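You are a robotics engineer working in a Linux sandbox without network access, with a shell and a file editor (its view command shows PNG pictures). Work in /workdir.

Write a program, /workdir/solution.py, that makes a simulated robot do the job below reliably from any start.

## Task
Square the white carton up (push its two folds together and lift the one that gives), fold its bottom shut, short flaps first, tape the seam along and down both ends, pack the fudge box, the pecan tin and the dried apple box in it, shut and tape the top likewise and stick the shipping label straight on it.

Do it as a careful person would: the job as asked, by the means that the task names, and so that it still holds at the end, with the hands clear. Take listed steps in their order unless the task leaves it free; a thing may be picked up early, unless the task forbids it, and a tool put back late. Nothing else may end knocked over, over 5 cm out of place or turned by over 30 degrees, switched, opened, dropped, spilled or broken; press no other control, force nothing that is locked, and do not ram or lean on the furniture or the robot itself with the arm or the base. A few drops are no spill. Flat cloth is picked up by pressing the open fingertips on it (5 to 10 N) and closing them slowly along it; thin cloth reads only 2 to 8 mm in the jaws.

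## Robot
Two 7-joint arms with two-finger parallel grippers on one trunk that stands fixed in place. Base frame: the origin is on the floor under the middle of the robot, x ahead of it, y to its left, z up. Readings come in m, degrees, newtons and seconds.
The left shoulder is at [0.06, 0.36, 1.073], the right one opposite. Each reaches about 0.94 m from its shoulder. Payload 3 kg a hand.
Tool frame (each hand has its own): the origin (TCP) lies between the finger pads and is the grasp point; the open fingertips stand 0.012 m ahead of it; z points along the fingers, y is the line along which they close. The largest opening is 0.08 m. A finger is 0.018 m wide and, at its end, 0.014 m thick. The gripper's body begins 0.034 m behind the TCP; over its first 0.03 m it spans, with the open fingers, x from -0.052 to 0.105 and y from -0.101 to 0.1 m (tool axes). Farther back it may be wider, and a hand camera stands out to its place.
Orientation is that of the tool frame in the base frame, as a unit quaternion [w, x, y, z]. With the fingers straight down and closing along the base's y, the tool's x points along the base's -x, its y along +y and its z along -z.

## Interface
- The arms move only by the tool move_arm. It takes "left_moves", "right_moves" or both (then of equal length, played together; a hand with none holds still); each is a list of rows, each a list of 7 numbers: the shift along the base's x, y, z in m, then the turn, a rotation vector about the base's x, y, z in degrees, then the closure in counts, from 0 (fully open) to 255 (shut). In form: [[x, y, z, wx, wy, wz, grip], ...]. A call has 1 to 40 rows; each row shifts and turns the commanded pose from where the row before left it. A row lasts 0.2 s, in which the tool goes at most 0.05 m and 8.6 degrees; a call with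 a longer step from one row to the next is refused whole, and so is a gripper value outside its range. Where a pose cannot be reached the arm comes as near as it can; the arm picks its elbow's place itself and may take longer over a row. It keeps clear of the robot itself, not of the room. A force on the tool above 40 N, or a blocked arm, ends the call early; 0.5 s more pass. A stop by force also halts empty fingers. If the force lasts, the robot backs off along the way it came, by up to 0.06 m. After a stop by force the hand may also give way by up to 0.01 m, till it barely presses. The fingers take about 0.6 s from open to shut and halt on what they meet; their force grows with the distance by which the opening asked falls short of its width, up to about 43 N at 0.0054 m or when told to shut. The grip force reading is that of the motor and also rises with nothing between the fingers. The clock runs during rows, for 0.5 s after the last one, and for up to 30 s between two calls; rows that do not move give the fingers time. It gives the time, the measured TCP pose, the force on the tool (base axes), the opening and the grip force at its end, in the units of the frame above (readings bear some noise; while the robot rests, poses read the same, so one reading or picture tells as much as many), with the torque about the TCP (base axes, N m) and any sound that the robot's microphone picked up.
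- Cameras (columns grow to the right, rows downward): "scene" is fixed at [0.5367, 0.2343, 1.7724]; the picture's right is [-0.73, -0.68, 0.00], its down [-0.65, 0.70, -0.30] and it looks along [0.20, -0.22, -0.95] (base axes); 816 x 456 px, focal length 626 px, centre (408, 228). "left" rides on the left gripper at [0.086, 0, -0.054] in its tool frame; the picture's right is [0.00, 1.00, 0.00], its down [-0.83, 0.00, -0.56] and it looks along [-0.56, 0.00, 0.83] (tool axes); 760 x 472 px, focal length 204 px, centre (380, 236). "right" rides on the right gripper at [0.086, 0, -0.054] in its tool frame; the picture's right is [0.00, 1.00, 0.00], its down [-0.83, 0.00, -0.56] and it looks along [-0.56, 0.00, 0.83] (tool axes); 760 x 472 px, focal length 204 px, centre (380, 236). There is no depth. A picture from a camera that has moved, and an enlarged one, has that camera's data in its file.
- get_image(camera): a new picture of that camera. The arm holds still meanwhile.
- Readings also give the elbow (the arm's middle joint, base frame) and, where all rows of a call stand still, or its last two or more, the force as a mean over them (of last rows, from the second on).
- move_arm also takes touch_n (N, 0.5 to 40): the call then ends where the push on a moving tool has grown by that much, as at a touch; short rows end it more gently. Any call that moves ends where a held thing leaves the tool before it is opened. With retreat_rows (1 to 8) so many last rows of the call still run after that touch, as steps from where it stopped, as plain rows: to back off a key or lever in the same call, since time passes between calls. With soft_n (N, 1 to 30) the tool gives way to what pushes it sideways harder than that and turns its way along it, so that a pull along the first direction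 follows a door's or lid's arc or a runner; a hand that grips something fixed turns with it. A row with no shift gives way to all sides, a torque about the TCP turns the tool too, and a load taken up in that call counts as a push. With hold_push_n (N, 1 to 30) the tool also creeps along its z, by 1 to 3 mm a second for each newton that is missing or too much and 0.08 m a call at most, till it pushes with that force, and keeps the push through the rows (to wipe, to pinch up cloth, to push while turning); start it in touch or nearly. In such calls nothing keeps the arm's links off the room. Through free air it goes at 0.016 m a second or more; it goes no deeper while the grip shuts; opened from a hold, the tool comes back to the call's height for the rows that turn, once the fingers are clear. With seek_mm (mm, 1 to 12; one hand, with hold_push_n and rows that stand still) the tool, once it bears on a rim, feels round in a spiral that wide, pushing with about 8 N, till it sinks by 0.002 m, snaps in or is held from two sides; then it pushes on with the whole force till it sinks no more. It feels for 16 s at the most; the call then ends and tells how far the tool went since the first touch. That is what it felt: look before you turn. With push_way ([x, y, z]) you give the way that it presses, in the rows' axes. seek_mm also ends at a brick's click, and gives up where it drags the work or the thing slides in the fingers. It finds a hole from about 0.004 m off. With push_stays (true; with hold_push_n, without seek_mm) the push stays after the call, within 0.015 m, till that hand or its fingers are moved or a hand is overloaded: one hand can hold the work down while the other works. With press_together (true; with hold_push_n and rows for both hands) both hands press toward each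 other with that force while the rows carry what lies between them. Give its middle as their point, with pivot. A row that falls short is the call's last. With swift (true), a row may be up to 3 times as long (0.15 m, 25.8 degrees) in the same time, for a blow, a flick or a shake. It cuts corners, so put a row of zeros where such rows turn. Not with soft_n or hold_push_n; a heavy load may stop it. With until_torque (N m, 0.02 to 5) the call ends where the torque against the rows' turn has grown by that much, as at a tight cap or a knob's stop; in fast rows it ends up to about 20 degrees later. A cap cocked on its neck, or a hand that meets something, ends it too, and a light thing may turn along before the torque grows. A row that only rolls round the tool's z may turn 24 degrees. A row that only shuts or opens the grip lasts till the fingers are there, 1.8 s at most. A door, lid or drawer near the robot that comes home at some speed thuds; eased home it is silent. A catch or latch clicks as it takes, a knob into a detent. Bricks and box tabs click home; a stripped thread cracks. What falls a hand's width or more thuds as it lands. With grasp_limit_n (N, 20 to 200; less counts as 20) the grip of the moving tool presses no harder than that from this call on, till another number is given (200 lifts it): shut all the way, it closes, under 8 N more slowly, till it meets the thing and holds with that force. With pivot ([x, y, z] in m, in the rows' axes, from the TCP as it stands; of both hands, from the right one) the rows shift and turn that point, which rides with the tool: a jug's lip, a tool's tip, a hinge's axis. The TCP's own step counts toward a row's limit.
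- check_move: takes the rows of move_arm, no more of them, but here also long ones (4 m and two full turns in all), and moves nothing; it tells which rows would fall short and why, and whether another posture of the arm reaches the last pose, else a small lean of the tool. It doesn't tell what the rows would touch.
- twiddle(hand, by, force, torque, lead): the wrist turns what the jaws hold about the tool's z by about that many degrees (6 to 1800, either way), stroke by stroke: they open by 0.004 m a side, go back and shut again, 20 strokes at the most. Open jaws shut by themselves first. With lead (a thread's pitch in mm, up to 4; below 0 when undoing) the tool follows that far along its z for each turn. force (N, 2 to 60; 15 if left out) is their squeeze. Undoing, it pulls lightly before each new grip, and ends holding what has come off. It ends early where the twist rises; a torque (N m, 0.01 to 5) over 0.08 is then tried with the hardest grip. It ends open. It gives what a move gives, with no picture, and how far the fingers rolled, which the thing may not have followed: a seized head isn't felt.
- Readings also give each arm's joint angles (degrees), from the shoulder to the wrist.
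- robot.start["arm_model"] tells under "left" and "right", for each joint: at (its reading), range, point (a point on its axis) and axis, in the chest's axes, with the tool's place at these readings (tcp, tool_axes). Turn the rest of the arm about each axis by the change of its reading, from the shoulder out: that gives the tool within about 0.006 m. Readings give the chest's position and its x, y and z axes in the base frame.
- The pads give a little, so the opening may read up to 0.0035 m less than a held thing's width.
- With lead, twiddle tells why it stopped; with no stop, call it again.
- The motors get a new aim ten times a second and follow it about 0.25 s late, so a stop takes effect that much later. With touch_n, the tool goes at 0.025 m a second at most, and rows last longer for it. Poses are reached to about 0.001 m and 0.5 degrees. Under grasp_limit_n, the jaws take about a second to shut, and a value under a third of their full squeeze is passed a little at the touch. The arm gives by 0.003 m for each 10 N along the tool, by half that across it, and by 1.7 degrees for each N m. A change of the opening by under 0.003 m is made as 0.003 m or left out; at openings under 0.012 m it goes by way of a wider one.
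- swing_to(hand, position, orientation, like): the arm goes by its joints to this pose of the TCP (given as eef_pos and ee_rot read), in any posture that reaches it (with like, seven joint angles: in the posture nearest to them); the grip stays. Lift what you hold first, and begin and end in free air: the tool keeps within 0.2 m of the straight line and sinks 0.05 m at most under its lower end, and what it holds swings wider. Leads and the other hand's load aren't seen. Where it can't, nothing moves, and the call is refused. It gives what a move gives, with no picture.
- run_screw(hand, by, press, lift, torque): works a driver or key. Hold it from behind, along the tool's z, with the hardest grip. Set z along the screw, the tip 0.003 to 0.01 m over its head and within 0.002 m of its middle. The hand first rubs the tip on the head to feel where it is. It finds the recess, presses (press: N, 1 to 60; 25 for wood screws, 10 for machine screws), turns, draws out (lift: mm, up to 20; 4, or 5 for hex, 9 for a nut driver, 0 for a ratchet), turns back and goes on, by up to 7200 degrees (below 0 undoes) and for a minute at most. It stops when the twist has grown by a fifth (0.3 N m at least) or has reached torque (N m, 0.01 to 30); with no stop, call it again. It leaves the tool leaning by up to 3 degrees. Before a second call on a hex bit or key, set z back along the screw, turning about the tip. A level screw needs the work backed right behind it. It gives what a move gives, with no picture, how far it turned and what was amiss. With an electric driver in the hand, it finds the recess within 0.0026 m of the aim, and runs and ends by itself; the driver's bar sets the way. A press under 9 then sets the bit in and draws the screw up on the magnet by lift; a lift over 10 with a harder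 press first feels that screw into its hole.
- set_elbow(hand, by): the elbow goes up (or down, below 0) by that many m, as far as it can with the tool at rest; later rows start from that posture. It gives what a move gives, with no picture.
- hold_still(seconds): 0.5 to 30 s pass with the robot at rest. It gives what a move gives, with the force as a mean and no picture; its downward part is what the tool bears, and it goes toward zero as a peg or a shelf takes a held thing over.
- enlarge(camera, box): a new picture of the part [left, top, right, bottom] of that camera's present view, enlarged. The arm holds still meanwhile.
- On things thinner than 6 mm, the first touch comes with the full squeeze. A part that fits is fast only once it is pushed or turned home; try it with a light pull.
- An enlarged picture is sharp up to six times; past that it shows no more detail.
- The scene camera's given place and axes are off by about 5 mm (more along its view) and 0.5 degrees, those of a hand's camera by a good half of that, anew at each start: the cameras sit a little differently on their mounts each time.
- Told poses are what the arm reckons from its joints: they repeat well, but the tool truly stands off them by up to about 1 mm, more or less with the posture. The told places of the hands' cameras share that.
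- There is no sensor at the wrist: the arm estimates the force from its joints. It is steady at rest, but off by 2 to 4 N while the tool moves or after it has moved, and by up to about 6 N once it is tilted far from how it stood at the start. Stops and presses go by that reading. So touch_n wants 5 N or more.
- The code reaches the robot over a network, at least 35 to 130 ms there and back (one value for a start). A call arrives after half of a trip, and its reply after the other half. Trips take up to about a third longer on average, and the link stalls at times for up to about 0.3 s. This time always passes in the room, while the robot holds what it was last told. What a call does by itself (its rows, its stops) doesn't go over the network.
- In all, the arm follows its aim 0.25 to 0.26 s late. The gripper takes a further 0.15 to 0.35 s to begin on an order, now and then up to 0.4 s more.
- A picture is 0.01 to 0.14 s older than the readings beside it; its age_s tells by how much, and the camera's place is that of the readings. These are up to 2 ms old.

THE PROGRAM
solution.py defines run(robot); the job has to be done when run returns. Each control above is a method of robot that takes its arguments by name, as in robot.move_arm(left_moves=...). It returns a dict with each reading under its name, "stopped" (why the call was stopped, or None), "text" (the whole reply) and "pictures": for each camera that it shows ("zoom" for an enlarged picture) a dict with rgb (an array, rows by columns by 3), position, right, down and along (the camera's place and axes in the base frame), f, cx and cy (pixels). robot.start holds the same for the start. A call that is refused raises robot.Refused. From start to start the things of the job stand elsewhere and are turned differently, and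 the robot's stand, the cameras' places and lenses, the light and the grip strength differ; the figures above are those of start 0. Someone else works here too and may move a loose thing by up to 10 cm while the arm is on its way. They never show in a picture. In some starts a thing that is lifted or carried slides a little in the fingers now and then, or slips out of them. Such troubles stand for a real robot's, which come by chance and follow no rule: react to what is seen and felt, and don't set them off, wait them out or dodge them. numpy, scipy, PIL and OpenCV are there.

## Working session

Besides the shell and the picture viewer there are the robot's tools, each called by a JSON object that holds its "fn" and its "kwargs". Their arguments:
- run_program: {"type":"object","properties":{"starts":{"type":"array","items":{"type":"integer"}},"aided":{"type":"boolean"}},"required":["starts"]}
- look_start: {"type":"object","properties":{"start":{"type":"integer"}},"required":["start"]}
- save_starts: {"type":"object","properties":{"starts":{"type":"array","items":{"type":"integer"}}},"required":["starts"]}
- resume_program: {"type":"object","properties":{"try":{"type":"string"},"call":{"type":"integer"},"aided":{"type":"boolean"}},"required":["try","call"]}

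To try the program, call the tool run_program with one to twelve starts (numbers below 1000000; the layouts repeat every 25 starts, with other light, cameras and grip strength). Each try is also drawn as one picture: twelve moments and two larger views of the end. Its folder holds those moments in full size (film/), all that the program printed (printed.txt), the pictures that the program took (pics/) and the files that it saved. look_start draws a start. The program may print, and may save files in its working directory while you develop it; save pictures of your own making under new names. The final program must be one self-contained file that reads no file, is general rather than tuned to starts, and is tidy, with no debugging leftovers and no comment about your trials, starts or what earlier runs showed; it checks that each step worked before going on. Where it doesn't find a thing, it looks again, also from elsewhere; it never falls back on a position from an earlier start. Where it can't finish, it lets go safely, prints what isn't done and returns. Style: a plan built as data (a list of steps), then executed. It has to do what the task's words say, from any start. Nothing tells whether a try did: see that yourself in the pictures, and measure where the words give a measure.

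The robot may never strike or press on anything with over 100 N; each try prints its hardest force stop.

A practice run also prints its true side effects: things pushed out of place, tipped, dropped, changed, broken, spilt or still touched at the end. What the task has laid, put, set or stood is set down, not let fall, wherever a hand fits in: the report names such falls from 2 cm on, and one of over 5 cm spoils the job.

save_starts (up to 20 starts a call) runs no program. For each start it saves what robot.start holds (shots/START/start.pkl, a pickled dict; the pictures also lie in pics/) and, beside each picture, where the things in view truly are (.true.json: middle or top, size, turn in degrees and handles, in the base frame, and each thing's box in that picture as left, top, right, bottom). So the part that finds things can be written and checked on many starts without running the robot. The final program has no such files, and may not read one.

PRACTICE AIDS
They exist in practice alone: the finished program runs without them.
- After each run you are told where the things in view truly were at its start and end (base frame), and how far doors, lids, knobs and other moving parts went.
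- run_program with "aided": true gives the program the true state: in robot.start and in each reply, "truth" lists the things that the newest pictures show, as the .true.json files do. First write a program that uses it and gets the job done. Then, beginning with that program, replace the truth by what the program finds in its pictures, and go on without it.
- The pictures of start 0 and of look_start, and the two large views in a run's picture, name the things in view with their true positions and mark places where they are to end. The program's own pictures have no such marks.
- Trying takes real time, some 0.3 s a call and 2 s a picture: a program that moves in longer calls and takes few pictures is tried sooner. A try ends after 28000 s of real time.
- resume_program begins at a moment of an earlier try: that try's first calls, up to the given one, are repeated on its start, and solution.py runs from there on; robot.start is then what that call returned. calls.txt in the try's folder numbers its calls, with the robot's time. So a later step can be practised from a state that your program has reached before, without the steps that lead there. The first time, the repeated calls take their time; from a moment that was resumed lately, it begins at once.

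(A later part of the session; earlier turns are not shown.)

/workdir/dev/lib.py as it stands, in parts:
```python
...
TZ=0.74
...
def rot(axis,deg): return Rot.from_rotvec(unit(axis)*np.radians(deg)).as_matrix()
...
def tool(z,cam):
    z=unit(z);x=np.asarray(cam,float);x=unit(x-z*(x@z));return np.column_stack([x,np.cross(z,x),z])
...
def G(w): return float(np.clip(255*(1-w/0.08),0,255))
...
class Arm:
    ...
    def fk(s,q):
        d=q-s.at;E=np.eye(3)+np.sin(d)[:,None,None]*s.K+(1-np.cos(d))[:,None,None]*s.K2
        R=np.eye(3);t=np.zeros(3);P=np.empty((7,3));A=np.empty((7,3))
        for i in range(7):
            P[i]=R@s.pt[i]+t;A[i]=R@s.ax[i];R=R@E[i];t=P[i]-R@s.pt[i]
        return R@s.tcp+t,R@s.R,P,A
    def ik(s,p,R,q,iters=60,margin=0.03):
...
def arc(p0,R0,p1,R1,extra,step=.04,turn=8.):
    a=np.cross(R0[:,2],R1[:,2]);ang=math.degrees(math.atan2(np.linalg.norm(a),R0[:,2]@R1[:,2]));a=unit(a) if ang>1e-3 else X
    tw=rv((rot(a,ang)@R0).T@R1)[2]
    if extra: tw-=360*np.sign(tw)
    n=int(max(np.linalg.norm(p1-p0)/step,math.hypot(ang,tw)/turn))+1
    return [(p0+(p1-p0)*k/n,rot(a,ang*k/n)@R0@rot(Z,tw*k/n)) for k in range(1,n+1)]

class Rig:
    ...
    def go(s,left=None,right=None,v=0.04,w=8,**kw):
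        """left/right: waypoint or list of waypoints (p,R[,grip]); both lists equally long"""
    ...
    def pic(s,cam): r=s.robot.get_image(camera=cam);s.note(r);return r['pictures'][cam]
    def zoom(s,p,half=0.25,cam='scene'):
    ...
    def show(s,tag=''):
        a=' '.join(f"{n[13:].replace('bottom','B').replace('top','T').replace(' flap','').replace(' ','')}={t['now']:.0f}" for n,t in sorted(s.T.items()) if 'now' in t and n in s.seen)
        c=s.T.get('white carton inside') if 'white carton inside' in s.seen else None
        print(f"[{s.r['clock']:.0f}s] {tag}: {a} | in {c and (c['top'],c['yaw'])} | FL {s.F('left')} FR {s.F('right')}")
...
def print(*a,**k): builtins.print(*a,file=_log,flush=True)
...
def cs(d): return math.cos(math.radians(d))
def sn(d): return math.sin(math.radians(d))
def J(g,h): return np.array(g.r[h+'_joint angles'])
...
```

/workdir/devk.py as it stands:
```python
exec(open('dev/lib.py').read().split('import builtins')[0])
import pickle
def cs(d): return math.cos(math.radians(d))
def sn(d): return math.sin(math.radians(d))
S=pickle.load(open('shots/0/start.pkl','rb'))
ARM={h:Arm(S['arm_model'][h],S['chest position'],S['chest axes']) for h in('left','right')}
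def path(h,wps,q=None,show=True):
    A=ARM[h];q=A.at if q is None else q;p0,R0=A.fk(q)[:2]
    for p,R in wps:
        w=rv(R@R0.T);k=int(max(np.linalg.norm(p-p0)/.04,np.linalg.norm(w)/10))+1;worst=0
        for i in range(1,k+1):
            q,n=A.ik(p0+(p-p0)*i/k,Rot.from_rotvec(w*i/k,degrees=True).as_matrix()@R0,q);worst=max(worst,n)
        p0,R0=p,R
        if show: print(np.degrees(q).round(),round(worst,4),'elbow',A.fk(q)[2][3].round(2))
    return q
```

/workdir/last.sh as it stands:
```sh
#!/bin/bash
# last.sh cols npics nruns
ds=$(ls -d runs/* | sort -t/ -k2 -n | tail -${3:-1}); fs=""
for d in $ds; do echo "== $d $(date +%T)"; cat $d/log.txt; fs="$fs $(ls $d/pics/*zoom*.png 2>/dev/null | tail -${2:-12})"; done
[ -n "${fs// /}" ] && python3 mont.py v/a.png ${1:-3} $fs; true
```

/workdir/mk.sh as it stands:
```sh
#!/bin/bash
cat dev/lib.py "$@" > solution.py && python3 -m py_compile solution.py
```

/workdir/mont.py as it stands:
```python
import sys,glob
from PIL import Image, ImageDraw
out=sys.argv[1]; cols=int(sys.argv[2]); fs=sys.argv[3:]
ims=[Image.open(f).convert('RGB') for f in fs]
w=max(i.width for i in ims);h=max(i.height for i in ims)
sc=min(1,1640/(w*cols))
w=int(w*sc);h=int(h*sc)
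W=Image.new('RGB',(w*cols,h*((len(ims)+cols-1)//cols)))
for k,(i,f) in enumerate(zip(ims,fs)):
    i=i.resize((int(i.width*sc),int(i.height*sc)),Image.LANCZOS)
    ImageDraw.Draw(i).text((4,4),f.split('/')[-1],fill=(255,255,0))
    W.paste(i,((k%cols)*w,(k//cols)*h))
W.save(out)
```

View /workdir/v/a.png

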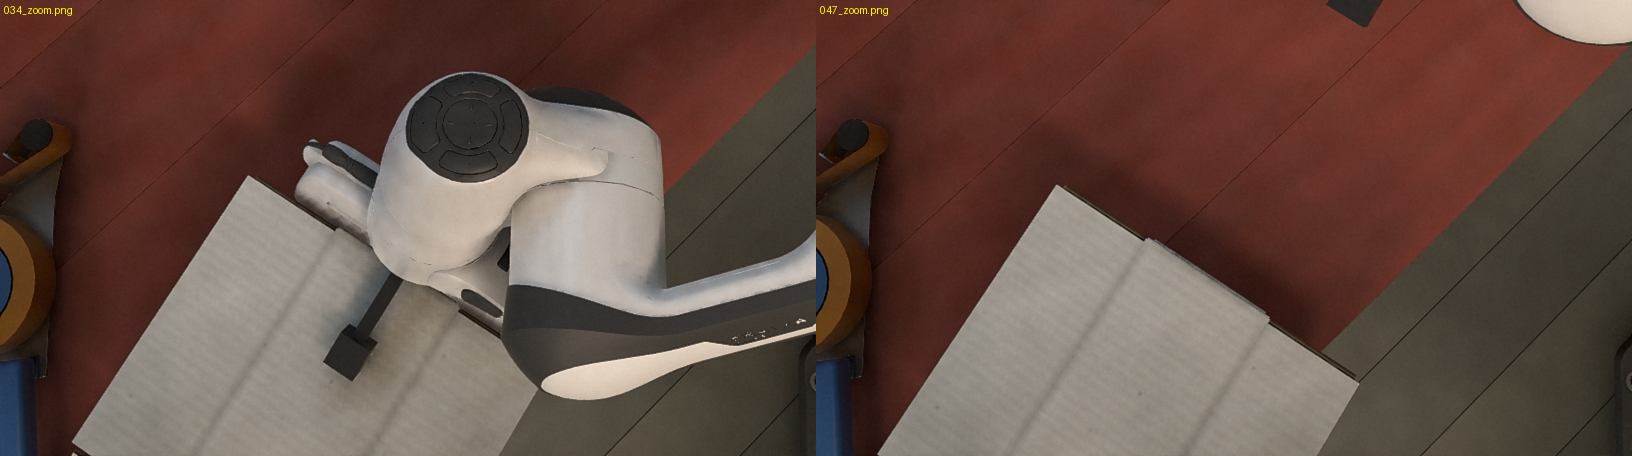

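```bash
cd /workdir
cat > dev/st.py <<'E'
def tipx(p,s,t,u,rho=0,e=.009,w=.03):
    """hand on side s (+1 left,-1 right) leaning out by t; tip edge e at p"""
    R=rot(u,rho)@tool(-Z*cs(t)-s*u*sn(t),-s*u);return (p-R@np.array([e,0,.012]),R,G(w))
def dump(g,names=None):
    for n,t in sorted(g.T.items()):
        if n in g.seen and 'carton' in n and(names is None or any(k in n for k in names)): print('   ',n[13:],t.get('centre',t.get('top')),t.get('now'),t.get('axis',t.get('yaw')),t.get('pivot',''))
def turn(g,c,u,h0,h1,off,c1=None,t=35,sq=.005,w=.036):
    """c: centre on the table; half extents: h0 up now, h1 along v now; off=(v,z) of the grip from the centre"""
    v=np.cross(u,Z);c1=c if c1 is None else c1
    def at(rho,d,lift=0):
        cc=c+(c1-c)*rho/90+Z*(h1*sn(rho)+h0*cs(rho)+lift);o=rot(u,rho)@(v*off[0]+Z*off[1])
        return [tipx(cc+o+s*u*(.1135-d),s,t,u,rho-45,w=w) for s in(1,-1)]
    return at
def both(g,ps,**kw): return g.go(left=[p[0] for p in ps],right=[p[1] for p in ps],**kw)
E
cat > dev/e1.py <<'E'
def main(robot):
    g=Rig(robot,(G(.03),G(.03)));u=rot(Z,1)@Y;v=np.cross(u,Z);C=np.array([.643,.177,TZ])+v*.044
    P=lambda a,b,c:C+a*u+b*v+c*Z
    at=turn(g,C,u,.0785,.1255,(-.0225,.0485))
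    g.go(left=[tipx(P(.125,0,.05),1,55,u),tipx(P(.125,-.01,.12),1,40,u,-20),at(0,-.006)[0],at(0,0)[0]],v=.02);g.show('left there');print(J(g,'left'))
    g.go(right=[tipx(P(-.114,0,.153),-1,20,u),tipx(P(-.115,0,.14),-1,30,u,-10),at(0,-.001)[1]],v=.01,w=5);g.show('right there');print(J(g,'right'))
    both(g,[at(0,.005)],v=.002);g.show('squeezed');g.zoom(P(0,0,.07),.3)
    for a in(0,30,60):
        both(g,[at(r,.005,.008) for r in range(a,a+31,5)],v=.015,w=5);g.show(f'rho {a+30}');print(J(g,'left'),J(g,'right'))
    g.zoom(P(0,0,.1),.3);dump(g,['wall'])
    both(g,[at(90,.005,0)],v=.002);g.show('down')
    both(g,[at(90,-.003,0)],v=.002);both(g,[at(90,-.03,0)],v=.01);g.pic('scene');g.show('released');dump(g)
    both(g,[[tipx(P(s*.15,0,.21),s,70,u) for s in(1,-1)]]);g.zoom(P(0,0,.15),.3);print(J(g,'left'),J(g,'right'));g.show('ready')
E
./mk.sh dev/st.py dev/e1.py
```

```text
(no output)
```

{"fn": "resume_program", "kwargs": {"try": "010_start37", "call": 15, "aided": true}}

```text
start 37: the program ran to its end; ended at 48 s after 15 calls; force stops 2, the hardest at 44 N; side effects: none; picture: runs/022_start37/film.png
truly, at the start (base frame, m): fudge box middle [0.677, -0.237, 0.758], turned 3.0 degrees; white carton inside top [0.643, 0.178, 0.818], turned -89.0 degrees; pecan tin middle [0.507, -0.434, 0.771], turned -43.0 degrees; dried apple box middle [0.642, -0.367, 0.76], turned -29.0 degrees; shipping label middle [0.803, -0.216, 0.815], turned -115.0 degrees; white carton left bottom flap middle [0.602, 0.213, 0.748], turned to 0.0 degrees (shut 90.0, open 0.0); white carton left wall middle [0.687, 0.214, 0.748], turned to 2.0 degrees (shut 90.0, open 0.0); white carton front bottom flap middle [0.599, 0.177, 0.742], turned to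 0.0 degrees (shut 90.0, open 0.0); white carton left top flap middle [0.772, 0.216, 0.748], turned to 0.0 degrees (shut 90.0, open 0.0); white carton front top flap middle [0.776, 0.18, 0.742], turned to 0.0 degrees (shut 90.0, open 0.0); white carton back bottom flap middle [0.601, 0.027, 0.751], turned to 0.0 degrees (shut 90.0, open 0.0); white carton back wall middle [0.69, 0.029, 0.751], turned to 178.0 degrees (shut 90.0, open 0.0); white carton back top flap middle [0.779, 0.031, 0.751], turned to 0.0 degrees (shut 90.0, open 0.0)
truly, at the end (base frame, m): fudge box middle [0.677, -0.237, 0.758], turned 3.0 degrees; white carton inside top [0.591, 0.229, 0.818], turned -64.0 degrees; pecan tin middle [0.507, -0.434, 0.771], turned -43.0 degrees; shipping label middle [0.803, -0.216, 0.815], turned -115.0 degrees; white carton left top flap middle [0.687, 0.327, 0.784], turned to 0.1 degrees (shut 90.0, open 0.0); white carton back bottom flap middle [0.607, 0.094, 0.822], turned to 0.2 degrees (shut 90.0, open 0.0); white carton back wall middle [0.687, 0.132, 0.822], turned to 149.3 degrees (shut 90.0, open 0.0); white carton right bottom flap middle [0.63, 0.054, 0.781], turned to 0.7 degrees (shut 90.0, open 0.0); white carton right wall middle [0.707, 0.09, 0.78], turned to 30.7 degrees (shut 90.0, open 0.0); white carton left wall middle [0.611, 0.29, 0.784], turned to 30.7 degrees (shut 90.0, open 0.0); white carton front top flap middle [0.711, 0.287, 0.743], turned to 1.2 degrees (shut 90.0, open 0.0); white carton back top flap middle [0.767, 0.171, 0.822], turned to 0.1 degrees (shut 90.0, open 0.0); white carton right top flap middle [0.783, 0.127, 0.78], turned to -0.1 degrees (shut 90.0, open 0.0); white carton left bottom flap middle [0.534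, 0.254, 0.784], turned to 0.1 degrees (shut 90.0, open 0.0); white carton front bottom flap middle [0.551, 0.21, 0.742], turned to 1.0 degrees (shut 90.0, open 0.0); blue tape gun middle [0.921, 0.409, 0.769], turned -44.0 degrees
truly, parts that move: white carton left bottom flap turns from 90 (shut) to 0 (open) degrees: 0 at the start, 0 to 0.1 on the way, 0.1 at the end; white carton left wall turns from 90 (shut) to 0 (open) degrees: 2 at the start, 2 to 89.4 on the way, 30.7 at the end; white carton front bottom flap turns from 90 (shut) to 0 (open) degrees: 0 at the start, 0 to 1.2 on the way, 1 at the end; white carton left top flap turns from 90 (shut) to 0 (open) degrees: 0 at the start, 0 to 0.1 on the way, 0.1 at the end; white carton front top flap turns from 90 (shut) to 0 (open) degrees: 0 at the start, 0 to 1.2 on the way, 1.2 at the end; white carton back bottom flap turns from 90 (shut) to 0 (open) degrees: 0 at the start, 0 to 0.2 on the way, 0.2 at the end; white carton back wall turns from 90 (shut) to 0 (open) degrees: 178 at the start, 90.6 to 178 on the way, 149.3 at the end; white carton back top flap turns from 90 (shut) to 0 (open) degrees: 0 at the start, 0 to 0.1 on the way, 0.1 at the end
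```

```bash
cd /workdir && ./last.sh 2 6
```

```text
== runs/022_start37 14:53:15
[29s] left there: backB=0 backT=0 backwall=91 frontB=0 frontT=0 leftB=0 leftT=0 leftwall=89 rightB=0 rightT=-0 rightwall=89 | in None | FL [ 3.1  0.7 -1. ] FR [ 0.1 -1.6  8.1]
[-47.7  36.2  52.5 122.7 102.7  13.7 -33.3]
  STOP: stopped in row 6 (right hand): the force on the tool passed its limit at 44 N (the readings are from after the stop); the commanded pose is now the measured one
[31s] right there: backB=0 backT=0 backwall=101 frontB=1 frontT=0 leftB=0 leftT=0 leftwall=79 rightB=0 rightT=-0 rightwall=79 | in None | FL [ 2.4  3.1 -2. ] FR [-0.4 -4.5  1.6]
[ 8.9 41.3 25.8 96.5 18.2 23.9 96.4]
  STOP: stopped in row 9 (right hand): the force on the tool passed its limit at 40 N (the readings are from after the stop); the commanded pose is now the measured one
[33s] squeezed: backB=0 backT=0 backwall=102 frontB=1 frontT=0 leftB=0 leftT=0 leftwall=78 rightB=0 rightT=-0 rightwall=78 | in None | FL [ 3.3  0.6 -0.3] FR [ 0.5 -2.9 -1.3]
[36s] rho 30: backB=0 backT=0 backwall=121 frontB=1 frontT=1 leftB=0 leftT=0 leftwall=59 rightB=0 rightT=-0 rightwall=59 | in ([0.642, 0.243, 0.882], -77.0) | FL [-0.3  4.7 -2.4] FR [ 1.3 -6.4 -1.1]
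[-30.5  23.8  32.1 117.1  41.   36.2  51.7] [ 5.7 39.3 30.5 98.8 20.7 18.9 91.9]
[38s] rho 60: backB=0 backT=0 backwall=127 frontB=1 frontT=1 leftB=0 leftT=0 leftwall=53 rightB=0 rightT=-0 rightwall=53 | in ([0.657, 0.258, 0.919], -77.0) | FL [-0.5  4.3  1.9] FR [ 2.6 -5.6 -2.5]
[-21.4  38.   22.2  87.8  22.1  72.3  83.8] [  9.2  53.5  25.4  65.1  19.   62.8 109.7]
  off left [-0.0081 -0.0005  0.0273] [  0.3228 -14.9036   0.1757] [-17.5  51.9  20.2  66.3  19.5  91.6  95.8] ''
  off right [-0.0124  0.0021  0.0321] [  0.3985 -17.9947   0.133 ] [ 16.2  75.1  22.5  25.9  20.7  88.9 119.4] ''
[40s] rho 90: backB=0 backT=0 backwall=149 frontB=1 frontT=1 leftB=0 leftT=0 leftwall=31 rightB=1 rightT=-0 rightwall=31 | in ([0.591, 0.229, 0.818], -64.0) | FL [ 1.8 -2.7  1.2] FR [ 1.8  0.1 -2.9]
[-17.5  51.9  20.2  66.3  19.5  91.6  95.8] [ 16.2  75.1  22.5  25.9  20.7  88.9 119.4]
    back wall [0.687, 0.132, 0.822] 149.3 [-0.9, -0.43, 0.0] [0.734, 0.033, 0.82]
    left wall [0.611, 0.29, 0.784] 30.7 [-0.9, -0.43, 0.0] [0.639, 0.232, 0.82]
    right wall [0.707, 0.09, 0.78] 30.7 [-0.9, -0.43, 0.0] [0.679, 0.149, 0.743]
  off left [-0.0072 -0.0003  0.0297] [  0.3797 -12.4732   0.2656] [-16.9  54.6  19.9  62.5  19.2  94.6  97.5] ''
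  off right [-0.015   0.0008  0.0376] [  0.2847 -16.952    0.1563] [ 15.8  74.5  22.3  27.4  21.3  88.9 119.5] ''
[41s] down: backB=0 backT=0 backwall=149 frontB=1 frontT=1 leftB=0 leftT=0 leftwall=31 rightB=1 rightT=-0 rightwall=31 | in ([0.591, 0.229, 0.818], -64.0) | FL [ 2.1 -3.   1.1] FR [ 2.  -0.9 -1.6]
  off right [-0.0218  0.002   0.027 ] [  0.1608 -13.2448  -0.4295] [ 19.2  77.6   8.   21.7  36.   94.4 119.9] ''
  off left [-0.003  -0.0245  0.0112] [ 0.0481 -4.9475  0.0528] [-14.6  67.3  19.3  42.9  18.4 107.8 103.1] ''
  off right [-0.0222  0.0275  0.0255] [  0.4564 -12.8036  -0.5054] [ 19.   75.5   7.1  25.6  37.3  93.4 118.8] ''
[45s] released: backB=0 backT=0 backwall=149 frontB=1 frontT=1 leftB=0 leftT=0 leftwall=31 rightB=1 rightT=-0 rightwall=31 | in ([0.591, 0.229, 0.818], -64.0) | FL [ 1.7 -2.2  0.4] FR [ 1.5  0.2 -1.9]
    back bottom flap [0.607, 0.094, 0.822] 0.2 [0.43, -0.9, 0.0] [0.641, 0.11, 0.822]
    back top flap [0.767, 0.171, 0.822] 0.1 [-0.43, 0.9, 0.0] [0.732, 0.154, 0.822]
    back wall [0.687, 0.132, 0.822] 149.3 [-0.9, -0.43, 0.0] [0.734, 0.033, 0.82]
    front bottom flap [0.551, 0.21, 0.742] 1.0 [-0.43, 0.9, 0.0] [0.585, 0.227, 0.742]
    front top flap [0.711, 0.287, 0.743] 1.2 [0.43, -0.9, 0.0] [0.676, 0.271, 0.742]
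    inside [0.591, 0.229, 0.818] None -64.0 
    left bottom flap [0.534, 0.254, 0.784] 0.1 [0.37, -0.77, 0.51] [0.569, 0.27, 0.784]
    left top flap [0.687, 0.327, 0.784] 0.1 [-0.37, 0.77, -0.51] [0.653, 0.311, 0.784]
    left wall [0.611, 0.29, 0.784] 30.7 [-0.9, -0.43, 0.0] [0.639, 0.232, 0.82]
    right bottom flap [0.63, 0.054, 0.781] 0.7 [-0.37, 0.77, -0.51] [0.665, 0.07, 0.78]
    right top flap [0.783, 0.127, 0.78] -0.1 [0.37, -0.77, 0.51] [0.749, 0.111, 0.78]
    right wall [0.707, 0.09, 0.78] 30.7 [-0.9, -0.43, 0.0] [0.679, 0.149, 0.743]
[-42.3  39.6  32.9 100.7  49.8  73.7  50.7] [11.3 38.5 10.1 95.  82.  58.7 51.3]
[47s] ready: backB=0 backT=0 backwall=149 frontB=1 frontT=1 leftB=0 leftT=0 leftwall=31 rightB=1 rightT=-0 rightwall=31 | in ([0.591, 0.229, 0.818], -64.0) | FL [ 1.6 -2.1 -0.3] FR [ 1.4  0.  -2.3]
```

View /workdir/v/a.png

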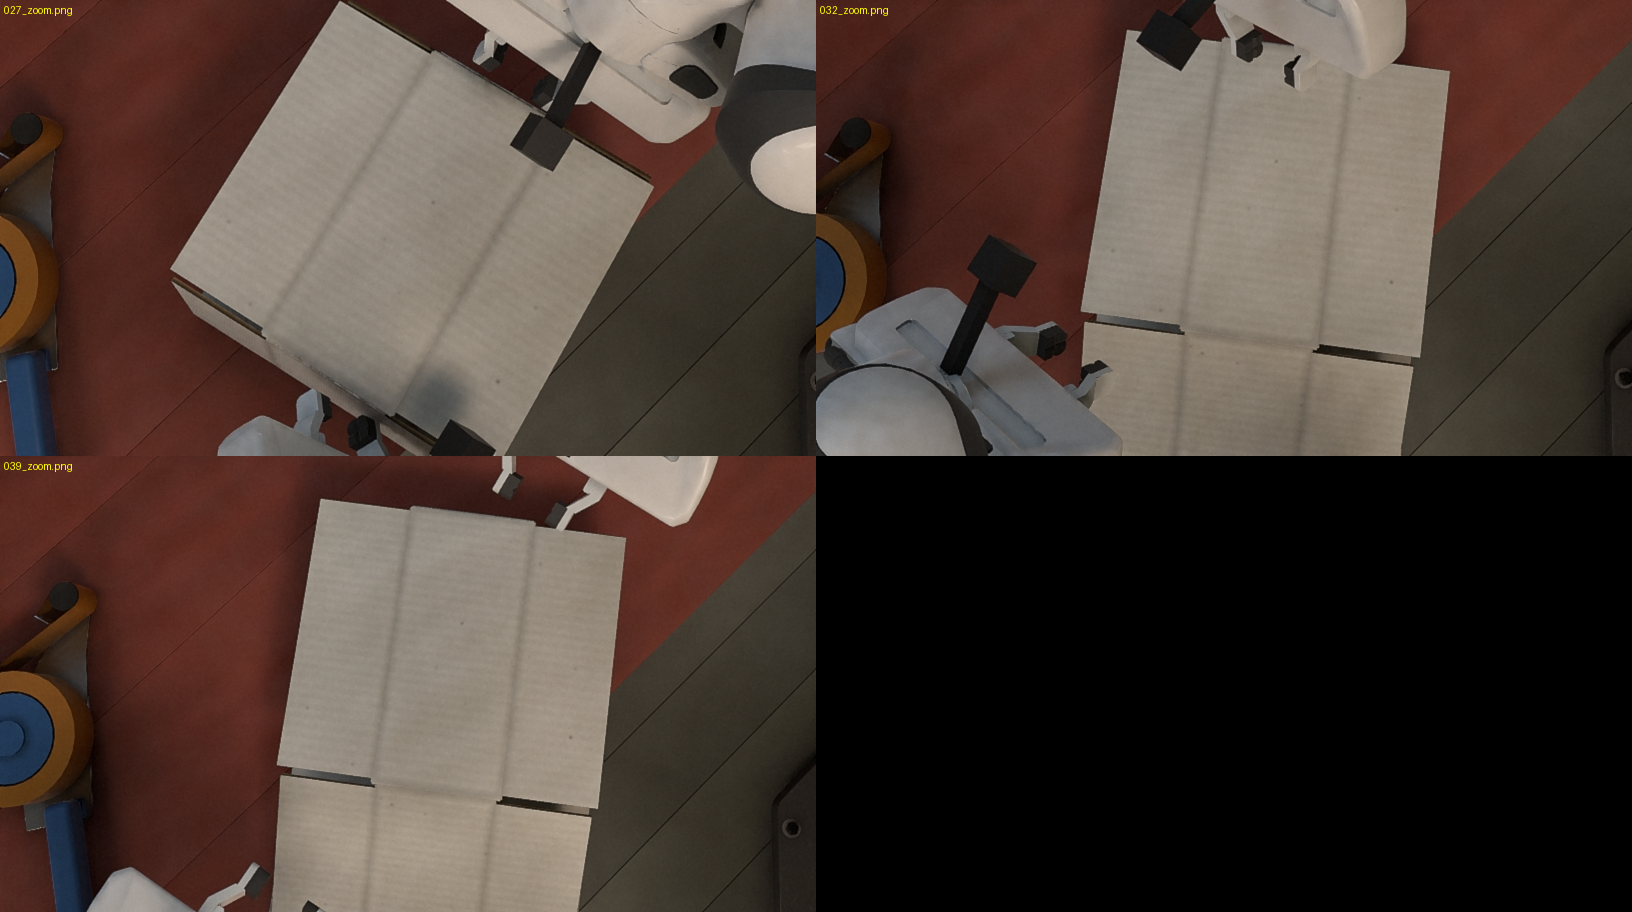

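```bash
cd /workdir
cat lay.py | head -60; cat tab.py | head -40; cat devu.py
```

```text
from devu import *
import pickle
tiles=[]
for s in range(25):
    T={}
    for c in ['scene','left','right']:
        for t in json.load(open(f'shots/{s}/pics/000_{c}.true.json'))['things']: T[t['name']]=t
    d=pickle.load(open(f'shots/{s}/start.pkl','rb'))
    res=0.0033;x0,x1,y0,y1=0.35,1.2,-0.55,0.80
    im=ortho(d['pictures']['scene'],0.75,x0,x1,y0,y1,res)
    def px(p): return (int((y1-p[1])/res),int((x1-p[0])/res))
    def rect(c,sz,yaw,col):
        a=np.radians(yaw);e=np.array([np.cos(a),np.sin(a)]);f=np.array([-e[1],e[0]])
        cv2.polylines(im,[np.array([px(np.array(c[:2])+e*sz[0]/2*i+f*sz[1]/2*j) for i,j in((1,1),(1,-1),(-1,-1),(-1,1))])],True,col,1)
    for n,t in T.items():
        if 'size' in t and 'centre' in t and 'carton' not in n: rect(t['centre'],t['size'],t['yaw'],(0,255,255))
    t=T['white carton inside'];a=np.radians(t['yaw']);e=np.array([np.cos(a),np.sin(a)]);f=np.array([-e[1],e[0]])
    rect(np.array(t['top'][:2])+e*0.075+f*0.044,(0.37,0.25),t['yaw'],(0,255,0))
    for y in(.36,-.36): cv2.circle(im,px((0.06,y)),int(.79/res),(255,255,0),1)
    cv2.putText(im,str(s),(3,14),0,0.5,(255,255,255),1)
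    tiles.append(im)
tiles+= [np.zeros_like(im)]*3
Image.fromarray(np.vstack([np.hstack(tiles[i:i+4]) for i in range(0,28,4)])).save('v/a.png')
import json,pickle,numpy as np
for s in range(28):
    T={}
    for c in ['scene','left','right']:
        for t in json.load(open(f'shots/{s}/pics/000_{c}.true.json'))['things']: T[t['name']]=t
    d=pickle.load(open(f'shots/{s}/start.pkl','rb'))
    def f(n):
        t=T.get(n)
        if not t: return 'none'
        c=t.get('centre',t.get('top'))
        return f"{c[0]:.3f},{c[1]:+.3f},{c[2]:.3f} {t.get('yaw',0):+4.0f}"
    print(s,'| box',f('white carton inside'),T['white carton inside']['size'] if 'white carton inside' in T else '','| gun',f('blue tape gun'),'| lab',f('shipping label'),'| F',f('fudge box'),'| P',f('pecan tin'),'| A',f('dried apple box'))
    print('     cam',d['pictures']['scene']['position'],d['pictures']['scene']['f'],d['pictures']['left']['f'],d['chest position'],[ (n,T[n]['size']) for n in ['fudge box','pecan tin','dried apple box','blue tape gun','shipping label'] if n in T] if s<4 else '', [n for n in T if 'carton' not in n and n not in ('fudge box','pecan tin','dried apple box','blue tape gun','shipping label')])
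import json,numpy as np,cv2
from PIL import Image
def load(f):
    p=json.load(open(f.replace('.png','.json')))
    for k in('position','right','down','along'): p[k]=np.array(p[k])
    p['rgb']=np.array(Image.open(f).convert('RGB'));return p
def ray(p,u,v):
    d=p['along']+(u-p['cx'])/p['f']*p['right']+(v-p['cy'])/p['f']*p['down'];return d/np.linalg.norm(d)
def onz(p,u,v,z):
    d=ray(p,u,v);return p['position']+d*(z-p['position'][2])/d[2]
def tri(obs):
    A=np.zeros((3,3));b=np.zeros(3)
    for p,u,v in obs:
        d=ray(p,u,v);M=np.eye(3)-np.outer(d,d);A+=M;b+=M@p['position']
    x=np.linalg.solve(A,b)
    return x,[round(float(np.linalg.norm(np.cross(x-p['position'],ray(p,u,v)))),4) for p,u,v in obs]
def ortho(p,z,x0,x1,y0,y1,res):
    xs=np.arange(x1,x0,-res);ys=np.arange(y1,y0,-res)
    X,Y=np.meshgrid(xs,ys,indexing='ij')
    d=np.stack([X,Y,np.full_like(X,z)],-1)-p['position'];zz=d@p['along']
    u=p['cx']+p['f']*(d@p['right'])/zz;v=p['cy']+p['f']*(d@p['down'])/zz
    return cv2.remap(p['rgb'],(u-0.5).astype('f4'),(v-0.5).astype('f4'),cv2.INTER_LINEAR)
```

```bash
cd /workdir && python3 lay.py && python3 tab.py | grep '| box' | head -25 | sed 's/\[0.208, 0.138\]//; s/,0.818//; s/,0.769//; s/,0.815//; s/,0.758//; s/,0.771//; s/,0.760//'
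```

```text
0 | box 0.684,+0.220  -93  | gun 0.742,+0.438   -5 | lab 0.823,-0.250  -90 | F 0.613,-0.236  -86 | P 0.697,-0.245   +3 | A 0.693,-0.442  -48
1 | box 0.709,+0.248  -92  | gun none | lab 0.768,-0.200 -109 | F 0.624,-0.191 -143 | P 0.819,-0.345  +78 | A 0.624,-0.340 -170
2 | box 0.524,+0.365  -68  | gun none | lab 0.820,+0.047  -64 | F 0.629,-0.020 -164 | P 0.693,-0.165  +56 | A 0.901,-0.071  +11
3 | box 0.608,+0.314  -81  | gun none | lab 0.790,-0.132  -90 | F 0.703,-0.184  -90 | P 0.620,-0.035  -77 | A 0.596,-0.154  +66
4 | box 0.717,+0.188  -97  | gun 0.826,+0.491  -12 | lab 0.822,-0.202  -97 | F 0.615,-0.163  -93 | P 0.810,-0.303   -7 | A 0.560,-0.269 +176
5 | box 0.717,+0.199  -96  | gun none | lab 0.806,-0.283  -96 | F 0.596,-0.203  +36 | P 0.799,-0.164 -176 | A 0.595,-0.376  -44
6 | box 0.597,+0.328  -61  | gun 0.709,+0.618   +8 | lab 0.856,+0.036  -61 | F 0.694,-0.095 -122 | P 0.701,+0.020 -169 | A 0.828,-0.119 +141
7 | box 0.648,+0.241  -85  | gun 0.743,+0.563  -24 | lab 0.849,-0.073 -120 | F 0.704,-0.075  -59 | P 0.902,+0.202 -104 | A 0.696,-0.199 -162
8 | box 0.640,+0.161  -84  | gun none | lab 0.794,-0.209  -72 | F 0.795,-0.384 -105 | P 0.655,-0.159 -134 | A 0.663,-0.307 -121
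9 | box 0.715,+0.224 -105  | gun none | lab 0.834,-0.150  -89 | F 0.588,-0.221  -84 | P 0.805,-0.270  +52 | A 0.698,-0.265 -170
10 | box 0.684,+0.137 -103  | gun 0.909,+0.344  -23 | lab 0.771,-0.230 -104 | F 0.633,-0.282  +72 | P 0.803,-0.396  -93 | A 0.589,-0.490 +102
11 | box 0.729,+0.366 -104  | gun none | lab 0.924,-0.132  -98 | F 0.700,-0.147  -40 | P 0.871,+0.015 -132 | A 0.774,-0.267 -175
12 | box 0.643,+0.178  -89  | gun none | lab 0.803,-0.216 -115 | F 0.677,-0.237   +3 | P 0.507,-0.434  -43 | A 0.642,-0.367  -29
13 | box 0.701,+0.348  -80  | gun none | lab 0.873,-0.027 -100 | F 0.650,-0.035 -164 | P 0.764,-0.037  -52 | A 0.653,-0.144  -82
14 | box 0.696,+0.142  -90  | gun 0.738,+0.376   +3 | lab 0.769,-0.222  -77 | F 0.709,-0.354   +6 | P 0.604,-0.224  +53 | A 0.556,-0.345 +163
15 | box 0.601,+0.250  -91  | gun 0.812,+0.464  -14 | lab 0.754,-0.209  -73 | F 0.620,-0.094 +163 | P 0.784,-0.069  -39 | A 0.604,-0.257  +79
16 | box 0.654,+0.344  -75  | gun none | lab 0.867,-0.047 -106 | F 0.646,-0.033 +176 | P 0.815,+0.080  -21 | A 0.734,-0.157  +37
17 | box 0.632,+0.312  -88  | gun 0.642,+0.657  -19 | lab 0.861,-0.013  -98 | F 0.600,-0.060  -78 | P 0.698,-0.054  +31 | A 0.642,-0.169  -85
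18 | box 0.604,+0.412  -82  | gun 0.657,+0.670  +12 | lab 0.896,+0.067  -78 | F 0.859,-0.114  -53 | P 0.763,+0.104  -73 | A 0.740,-0.175 +114
19 | box 0.596,+0.305  -82  | gun none | lab 0.871,-0.069  -74 | F 0.652,-0.141   +3 | P 0.723,-0.012 -122 | A 0.774,-0.154  +91
20 | box 0.701,+0.320 +111  | gun none | lab 0.749,+0.098 -101 | F 0.625,+0.081 +106 | P 0.804,-0.048 +113 | A 0.689,-0.113  +78
21 | box 0.655,+0.284  -88  | gun none | lab 0.815,-0.086  -88 | F 0.665,-0.154 -131 | P 0.559,-0.082  +67 | A 0.768,-0.215 -170
22 | box 0.637,+0.293  -74  | gun none | lab 0.790,-0.022  -91 | F 0.623,-0.069 +161 | P 0.630,-0.171 +110 | A 0.793,-0.200  +81
23 | box 0.664,+0.105 -106  | gun 0.822,+0.323  -18 | lab 0.695,-0.249 -103 | F 0.533,-0.323 -120 | P 0.549,-0.190  +29 | A 0.662,-0.412 +108
24 | box 0.668,+0.237 -105  | gun none | lab 0.868,-0.127  -83 | F 0.660,-0.112 -179 | P 0.642,-0.259 -105 | A 0.762,-0.257 -178
```

View /workdir/v/a.png

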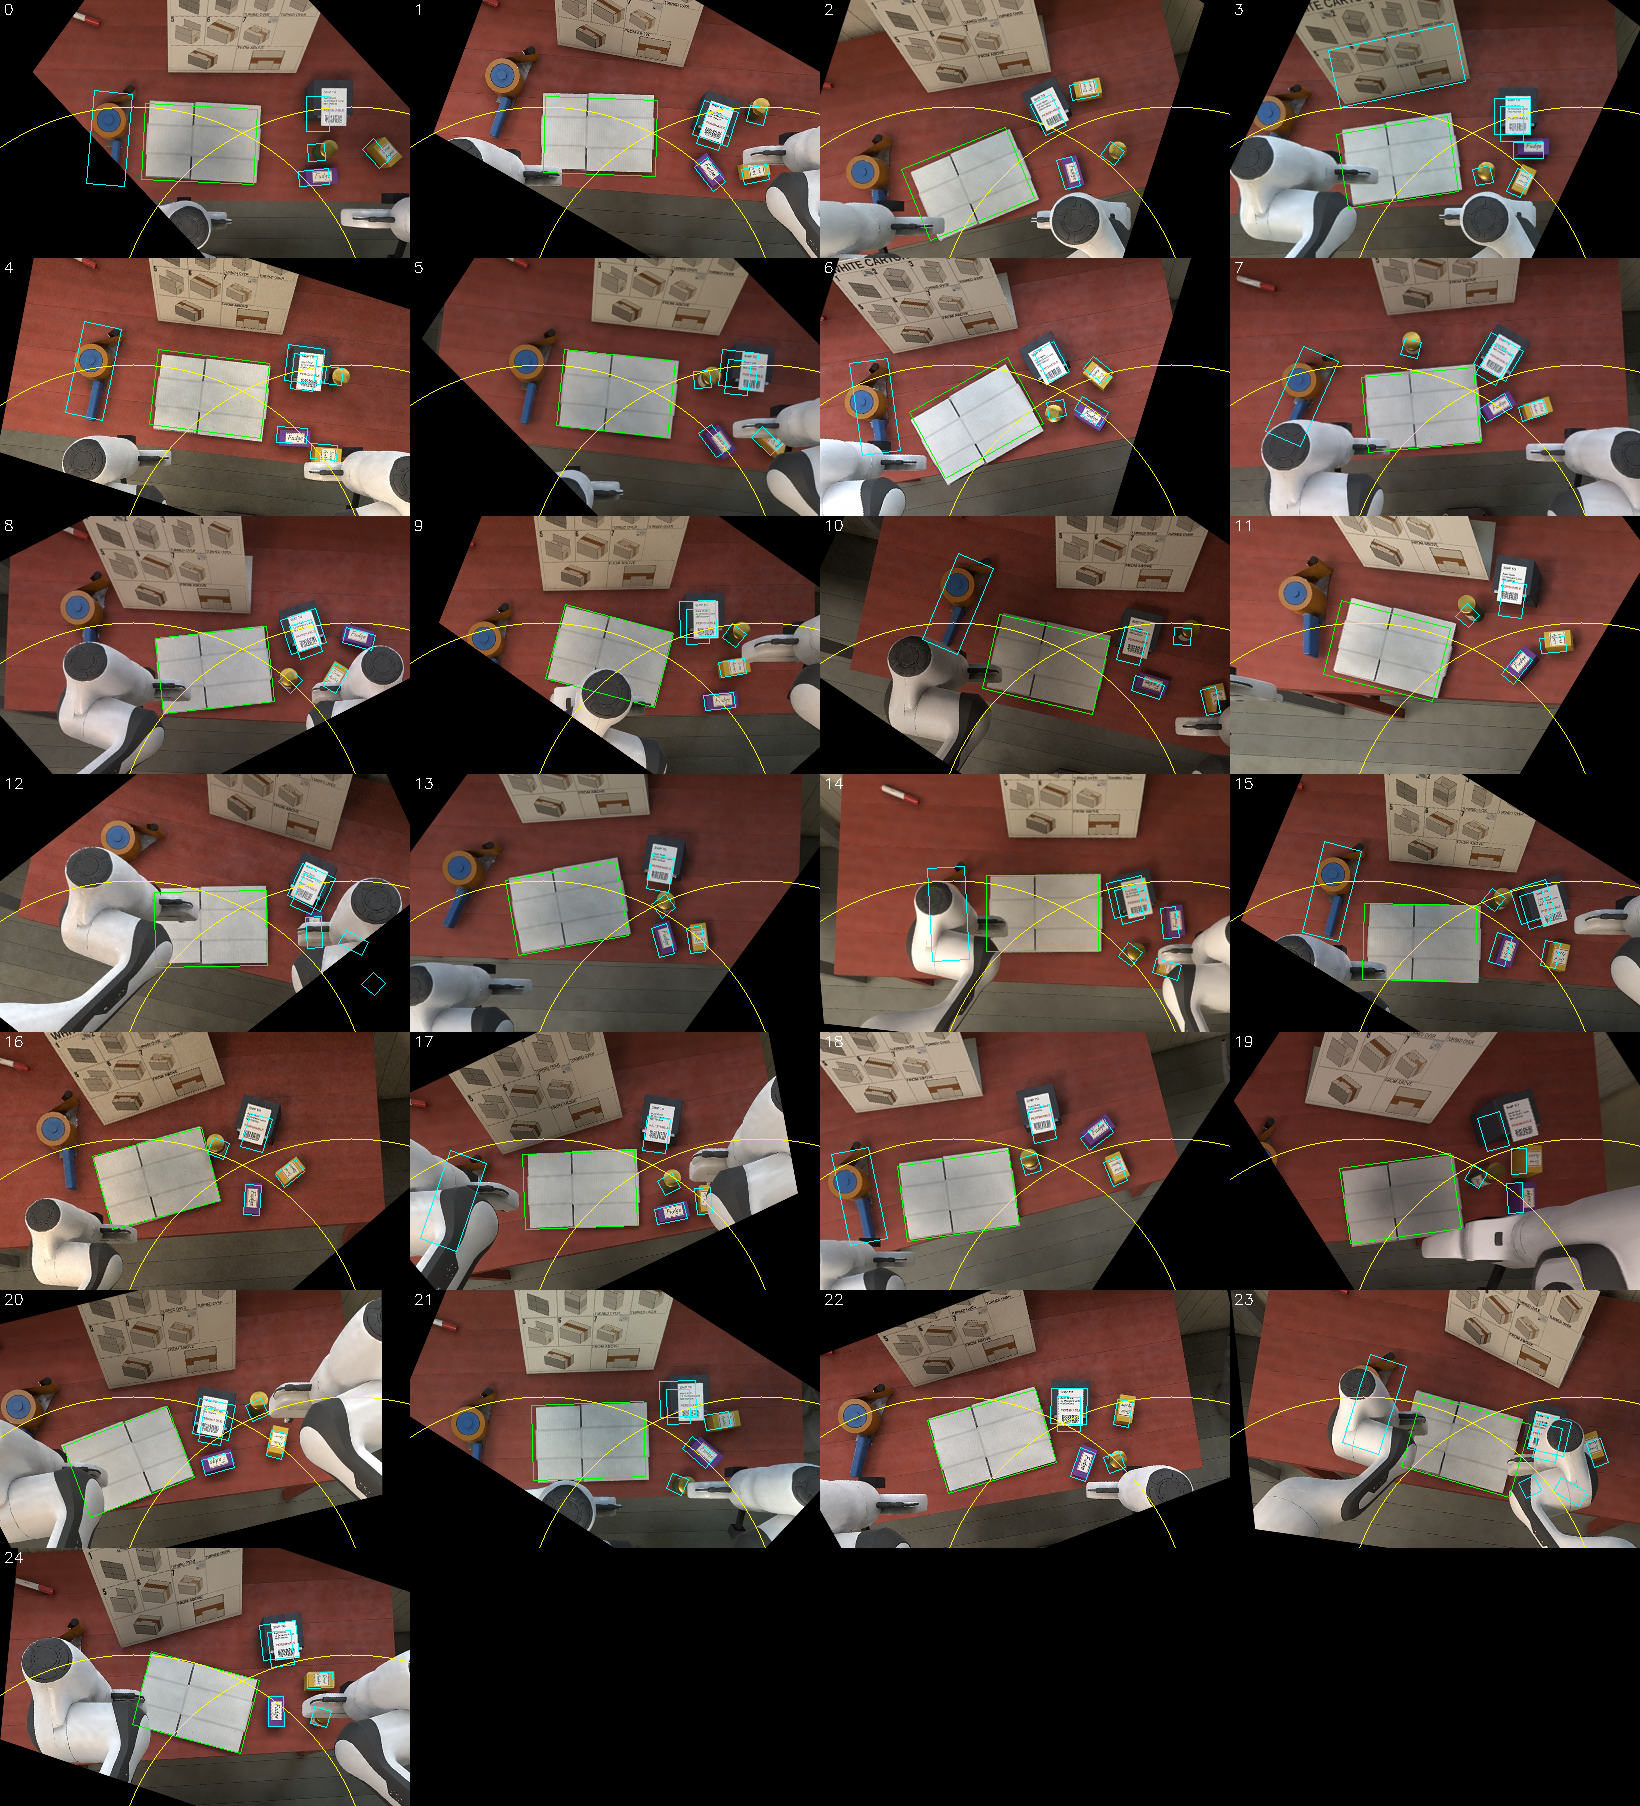

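```bash
cd /workdir && cat > v/k1.py <<'E'
from devk import *
lo,hi=np.array(S['arm_model']['left']['range']).T
def solve(h,poses,e3):
    A=ARM[h];q=A.at.copy();q[2]=np.radians(e3);p0,R0=A.fk(q)[:2];best=None
    for extra in(0,1):
        q1=q.copy()
        for p,R in arc(p0,R0,*poses[0],extra): q1[2]+=.3*(np.radians(e3)-q1[2]);q1,e=A.ik(p,R,q1,30)
        out=[]
        for p,R in poses: q1[2]+=.3*(np.radians(e3)-q1[2]);q1,e=A.ik(p,R,q1,60);out.append((np.degrees(q1),e))
        m=min(min((o[0]-lo).min(),(hi-o[0]).min())-o[1]*3000 for o in out)
        if best is None or m>best[0]: best=(m,out)
    return best
u=Y;v=X
for c in([.62,.08],[.67,.2],[.6,.25]):
  print('centre',c)
  for t in(45,60,72):
    for r0 in(-45,-60):
      line=''
      for h,s in(('left',1),('right',-1)):
        for cam in(1,-1):
            poses=[]
            for rho in(0,30,60,90):
                R=rot(u,rho+r0)@tool(-Z*cs(t)-s*u*sn(t),-s*u*cam)
                p=np.array([*c,TZ+.1255*sn(rho)+.0785*cs(rho)])+rot(u,rho)@(v*-.0225+Z*.0485)+s*u*.1135
                poses.append((p-R@np.array([.009*cam,0,.012]),R))
            m,out=solve(h,poses,20);line+=f' {h[0]}{"in " if cam>0 else "out"} {m:5.0f}'
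            if c[0]==.62 and t==60 and r0==-60: print('    ',h,cam,out[0][0].round(),out[-1][0].round())
      print(t,r0,line)
E
PYTHONPATH=. python3 v/k1.py
```

```text
centre [0.62, 0.08]
45 -45  lin     21 lout     1 rin     11 rout     2
45 -60  lin     33 lout     2 rin     15 rout     2
60 -45  lin     26 lout     5 rin     21 rout     2
     left 1 [-12.  26.  13. 132. 108.  62. -44.] [-10.  42.  10.  96.  54.  79.  77.]
     left -1 [  61.   47.  -60.  136.  131.   97. -207.] [  27.   48.  -37.   94.   80.  100. -110.]
     right 1 [  3.  30.  18. 125. 126.  52. -48.] [ 2. 44. 15. 92. 61. 68. 83.]
     right -1 [  69.   41.  -48.  129.  142.   76. -207.] [  32.   47.  -24.   91.   83.   85. -102.]
60 -60  lin     41 lout     2 rin     35 rout     1
72 -45  lin     32 lout     6 rin     29 rout     5
72 -60  lin     47 lout     2 rin     45 rout     2
centre [0.67, 0.2]
45 -45  lin     18 lout     8 rin    -43 rout   -20
45 -60  lin     34 lout     2 rin    -93 rout   -93
60 -45  lin     23 lout    12 rin      7 rout     5
60 -60  lin     39 lout     2 rin     23 rout     2
72 -45  lin     26 lout    14 rin     17 rout    10
72 -60  lin     42 lout     2 rin     33 rout     2
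centre [0.6, 0.25]
45 -45  lin     29 lout     4 rin    -52 rout   -52
45 -60  lin     35 lout     2 rin   -301 rout  -301
60 -45  lin     32 lout     7 rin     12 rout     2
60 -60  lin     43 lout     2 rin     20 rout     2
72 -45  lin     34 lout    10 rin     25 rout     3
72 -60  lin     49 lout     2 rin     38 rout     2
```

```bash
cd /workdir && cat > dev/st.py <<'E'
def tipx(p,s,t,u,rho=0,e=None,w=.03):
    """hand on side s (+1 left,-1 right) leaning out by t; tip edge e at p"""
    R=rot(u,rho)@tool(-Z*cs(t)-s*u*sn(t),-s*u);return (p-R@np.array([.009 if e is None else e,0,.012]),R,G(w))
def dump(g,names=None):
    for n,t in sorted(g.T.items()):
        if n in g.seen and 'carton' in n and(names is None or any(k in n for k in names)): print('   ',n[13:],t.get('centre',t.get('top')),t.get('now'),t.get('axis',t.get('yaw')),t.get('pivot',''))
def turn(g,c,u,h0,h1,off,c1=None,t=65,r0=-55,w=.036):
    """c: centre on the table; half extents: h0 up now, h1 along v now; off=(v,z) of the grip from the centre"""
    v=np.cross(u,Z);c1=c if c1 is None else c1
    def at(rho,d,lift=0):
        cc=c+(c1-c)*rho/90+Z*(h1*sn(rho)+h0*cs(rho)+lift);o=rot(u,rho)@(v*off[0]+Z*off[1])
        return [tipx(cc+o+s*u*(.1135-d),s,t,u,rho+r0,w=w) for s in(1,-1)]
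    return at
def both(g,ps,**kw): return g.go(left=[p[0] for p in ps],right=[p[1] for p in ps],**kw)
E
cat > dev/e1.py <<'E'
def main(robot):
    g=Rig(robot,(G(.03),G(.03)));u=rot(Z,1)@Y;v=np.cross(u,Z);C=np.array([.643,.177,TZ])+v*.044
    P=lambda a,b,c:C+a*u+b*v+c*Z
    C1=P(-.06,-.01,0)
    at=turn(g,C,u,.0785,.1255,(-.02,.044),C1)
    g.go(left=[tipx(P(.13,0,.05),1,55,u),tipx(P(.13,0,.17),1,40,u),tipx(P(.1,0,.165),1,40,u,e=-.009)],v=.02)
    g.go(left=tipx(P(.1,0,.155),1,40,u,e=-.009),v=.003);g.show('left holds')
    g.go(right=[tipx(P(-.13,0,.165),-1,20,u),tipx(P(-.14,0,.14),-1,50,u,-20),at(0,-.015)[1]],v=.015,w=6)
    g.go(right=at(0,0)[1],v=.004);g.show('right there');print(J(g,'right'))
    g.go(left=[tipx(P(.1,0,.17),1,40,u,e=-.009),tipx(P(.14,0,.17),1,40,u),at(0,-.02)[0]],v=.015,w=6);g.show('left off')
    g.go(left=at(0,0)[0],v=.004);g.show('left there');print(J(g,'left'))
    both(g,[at(0,.005)],v=.002);g.show('squeezed');g.zoom(P(0,0,.07),.3)
    for a in(0,30,60):
        both(g,[at(r,.005,.008) for r in range(a,a+31,5)],v=.015,w=5);g.show(f'rho {a+30}');print(J(g,'left'),J(g,'right'))
    g.zoom(P(0,0,.1),.3);dump(g,['wall'])
    both(g,[at(90,.005,0)],v=.002);g.show('down')
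    both(g,[at(90,-.003,0)],v=.002);both(g,[at(90,-.03,0)],v=.01);g.pic('scene');g.show('released');dump(g,['wall']);print(C1)
    both(g,[[tipx(C1+s*u*.15+Z*.21,s,70,u) for s in(1,-1)]]);g.zoom(C1+Z*.15,.3);print(J(g,'left'),J(g,'right'));g.show('ready')
E
./mk.sh dev/st.py dev/e1.py
```

```text
(no output)
```

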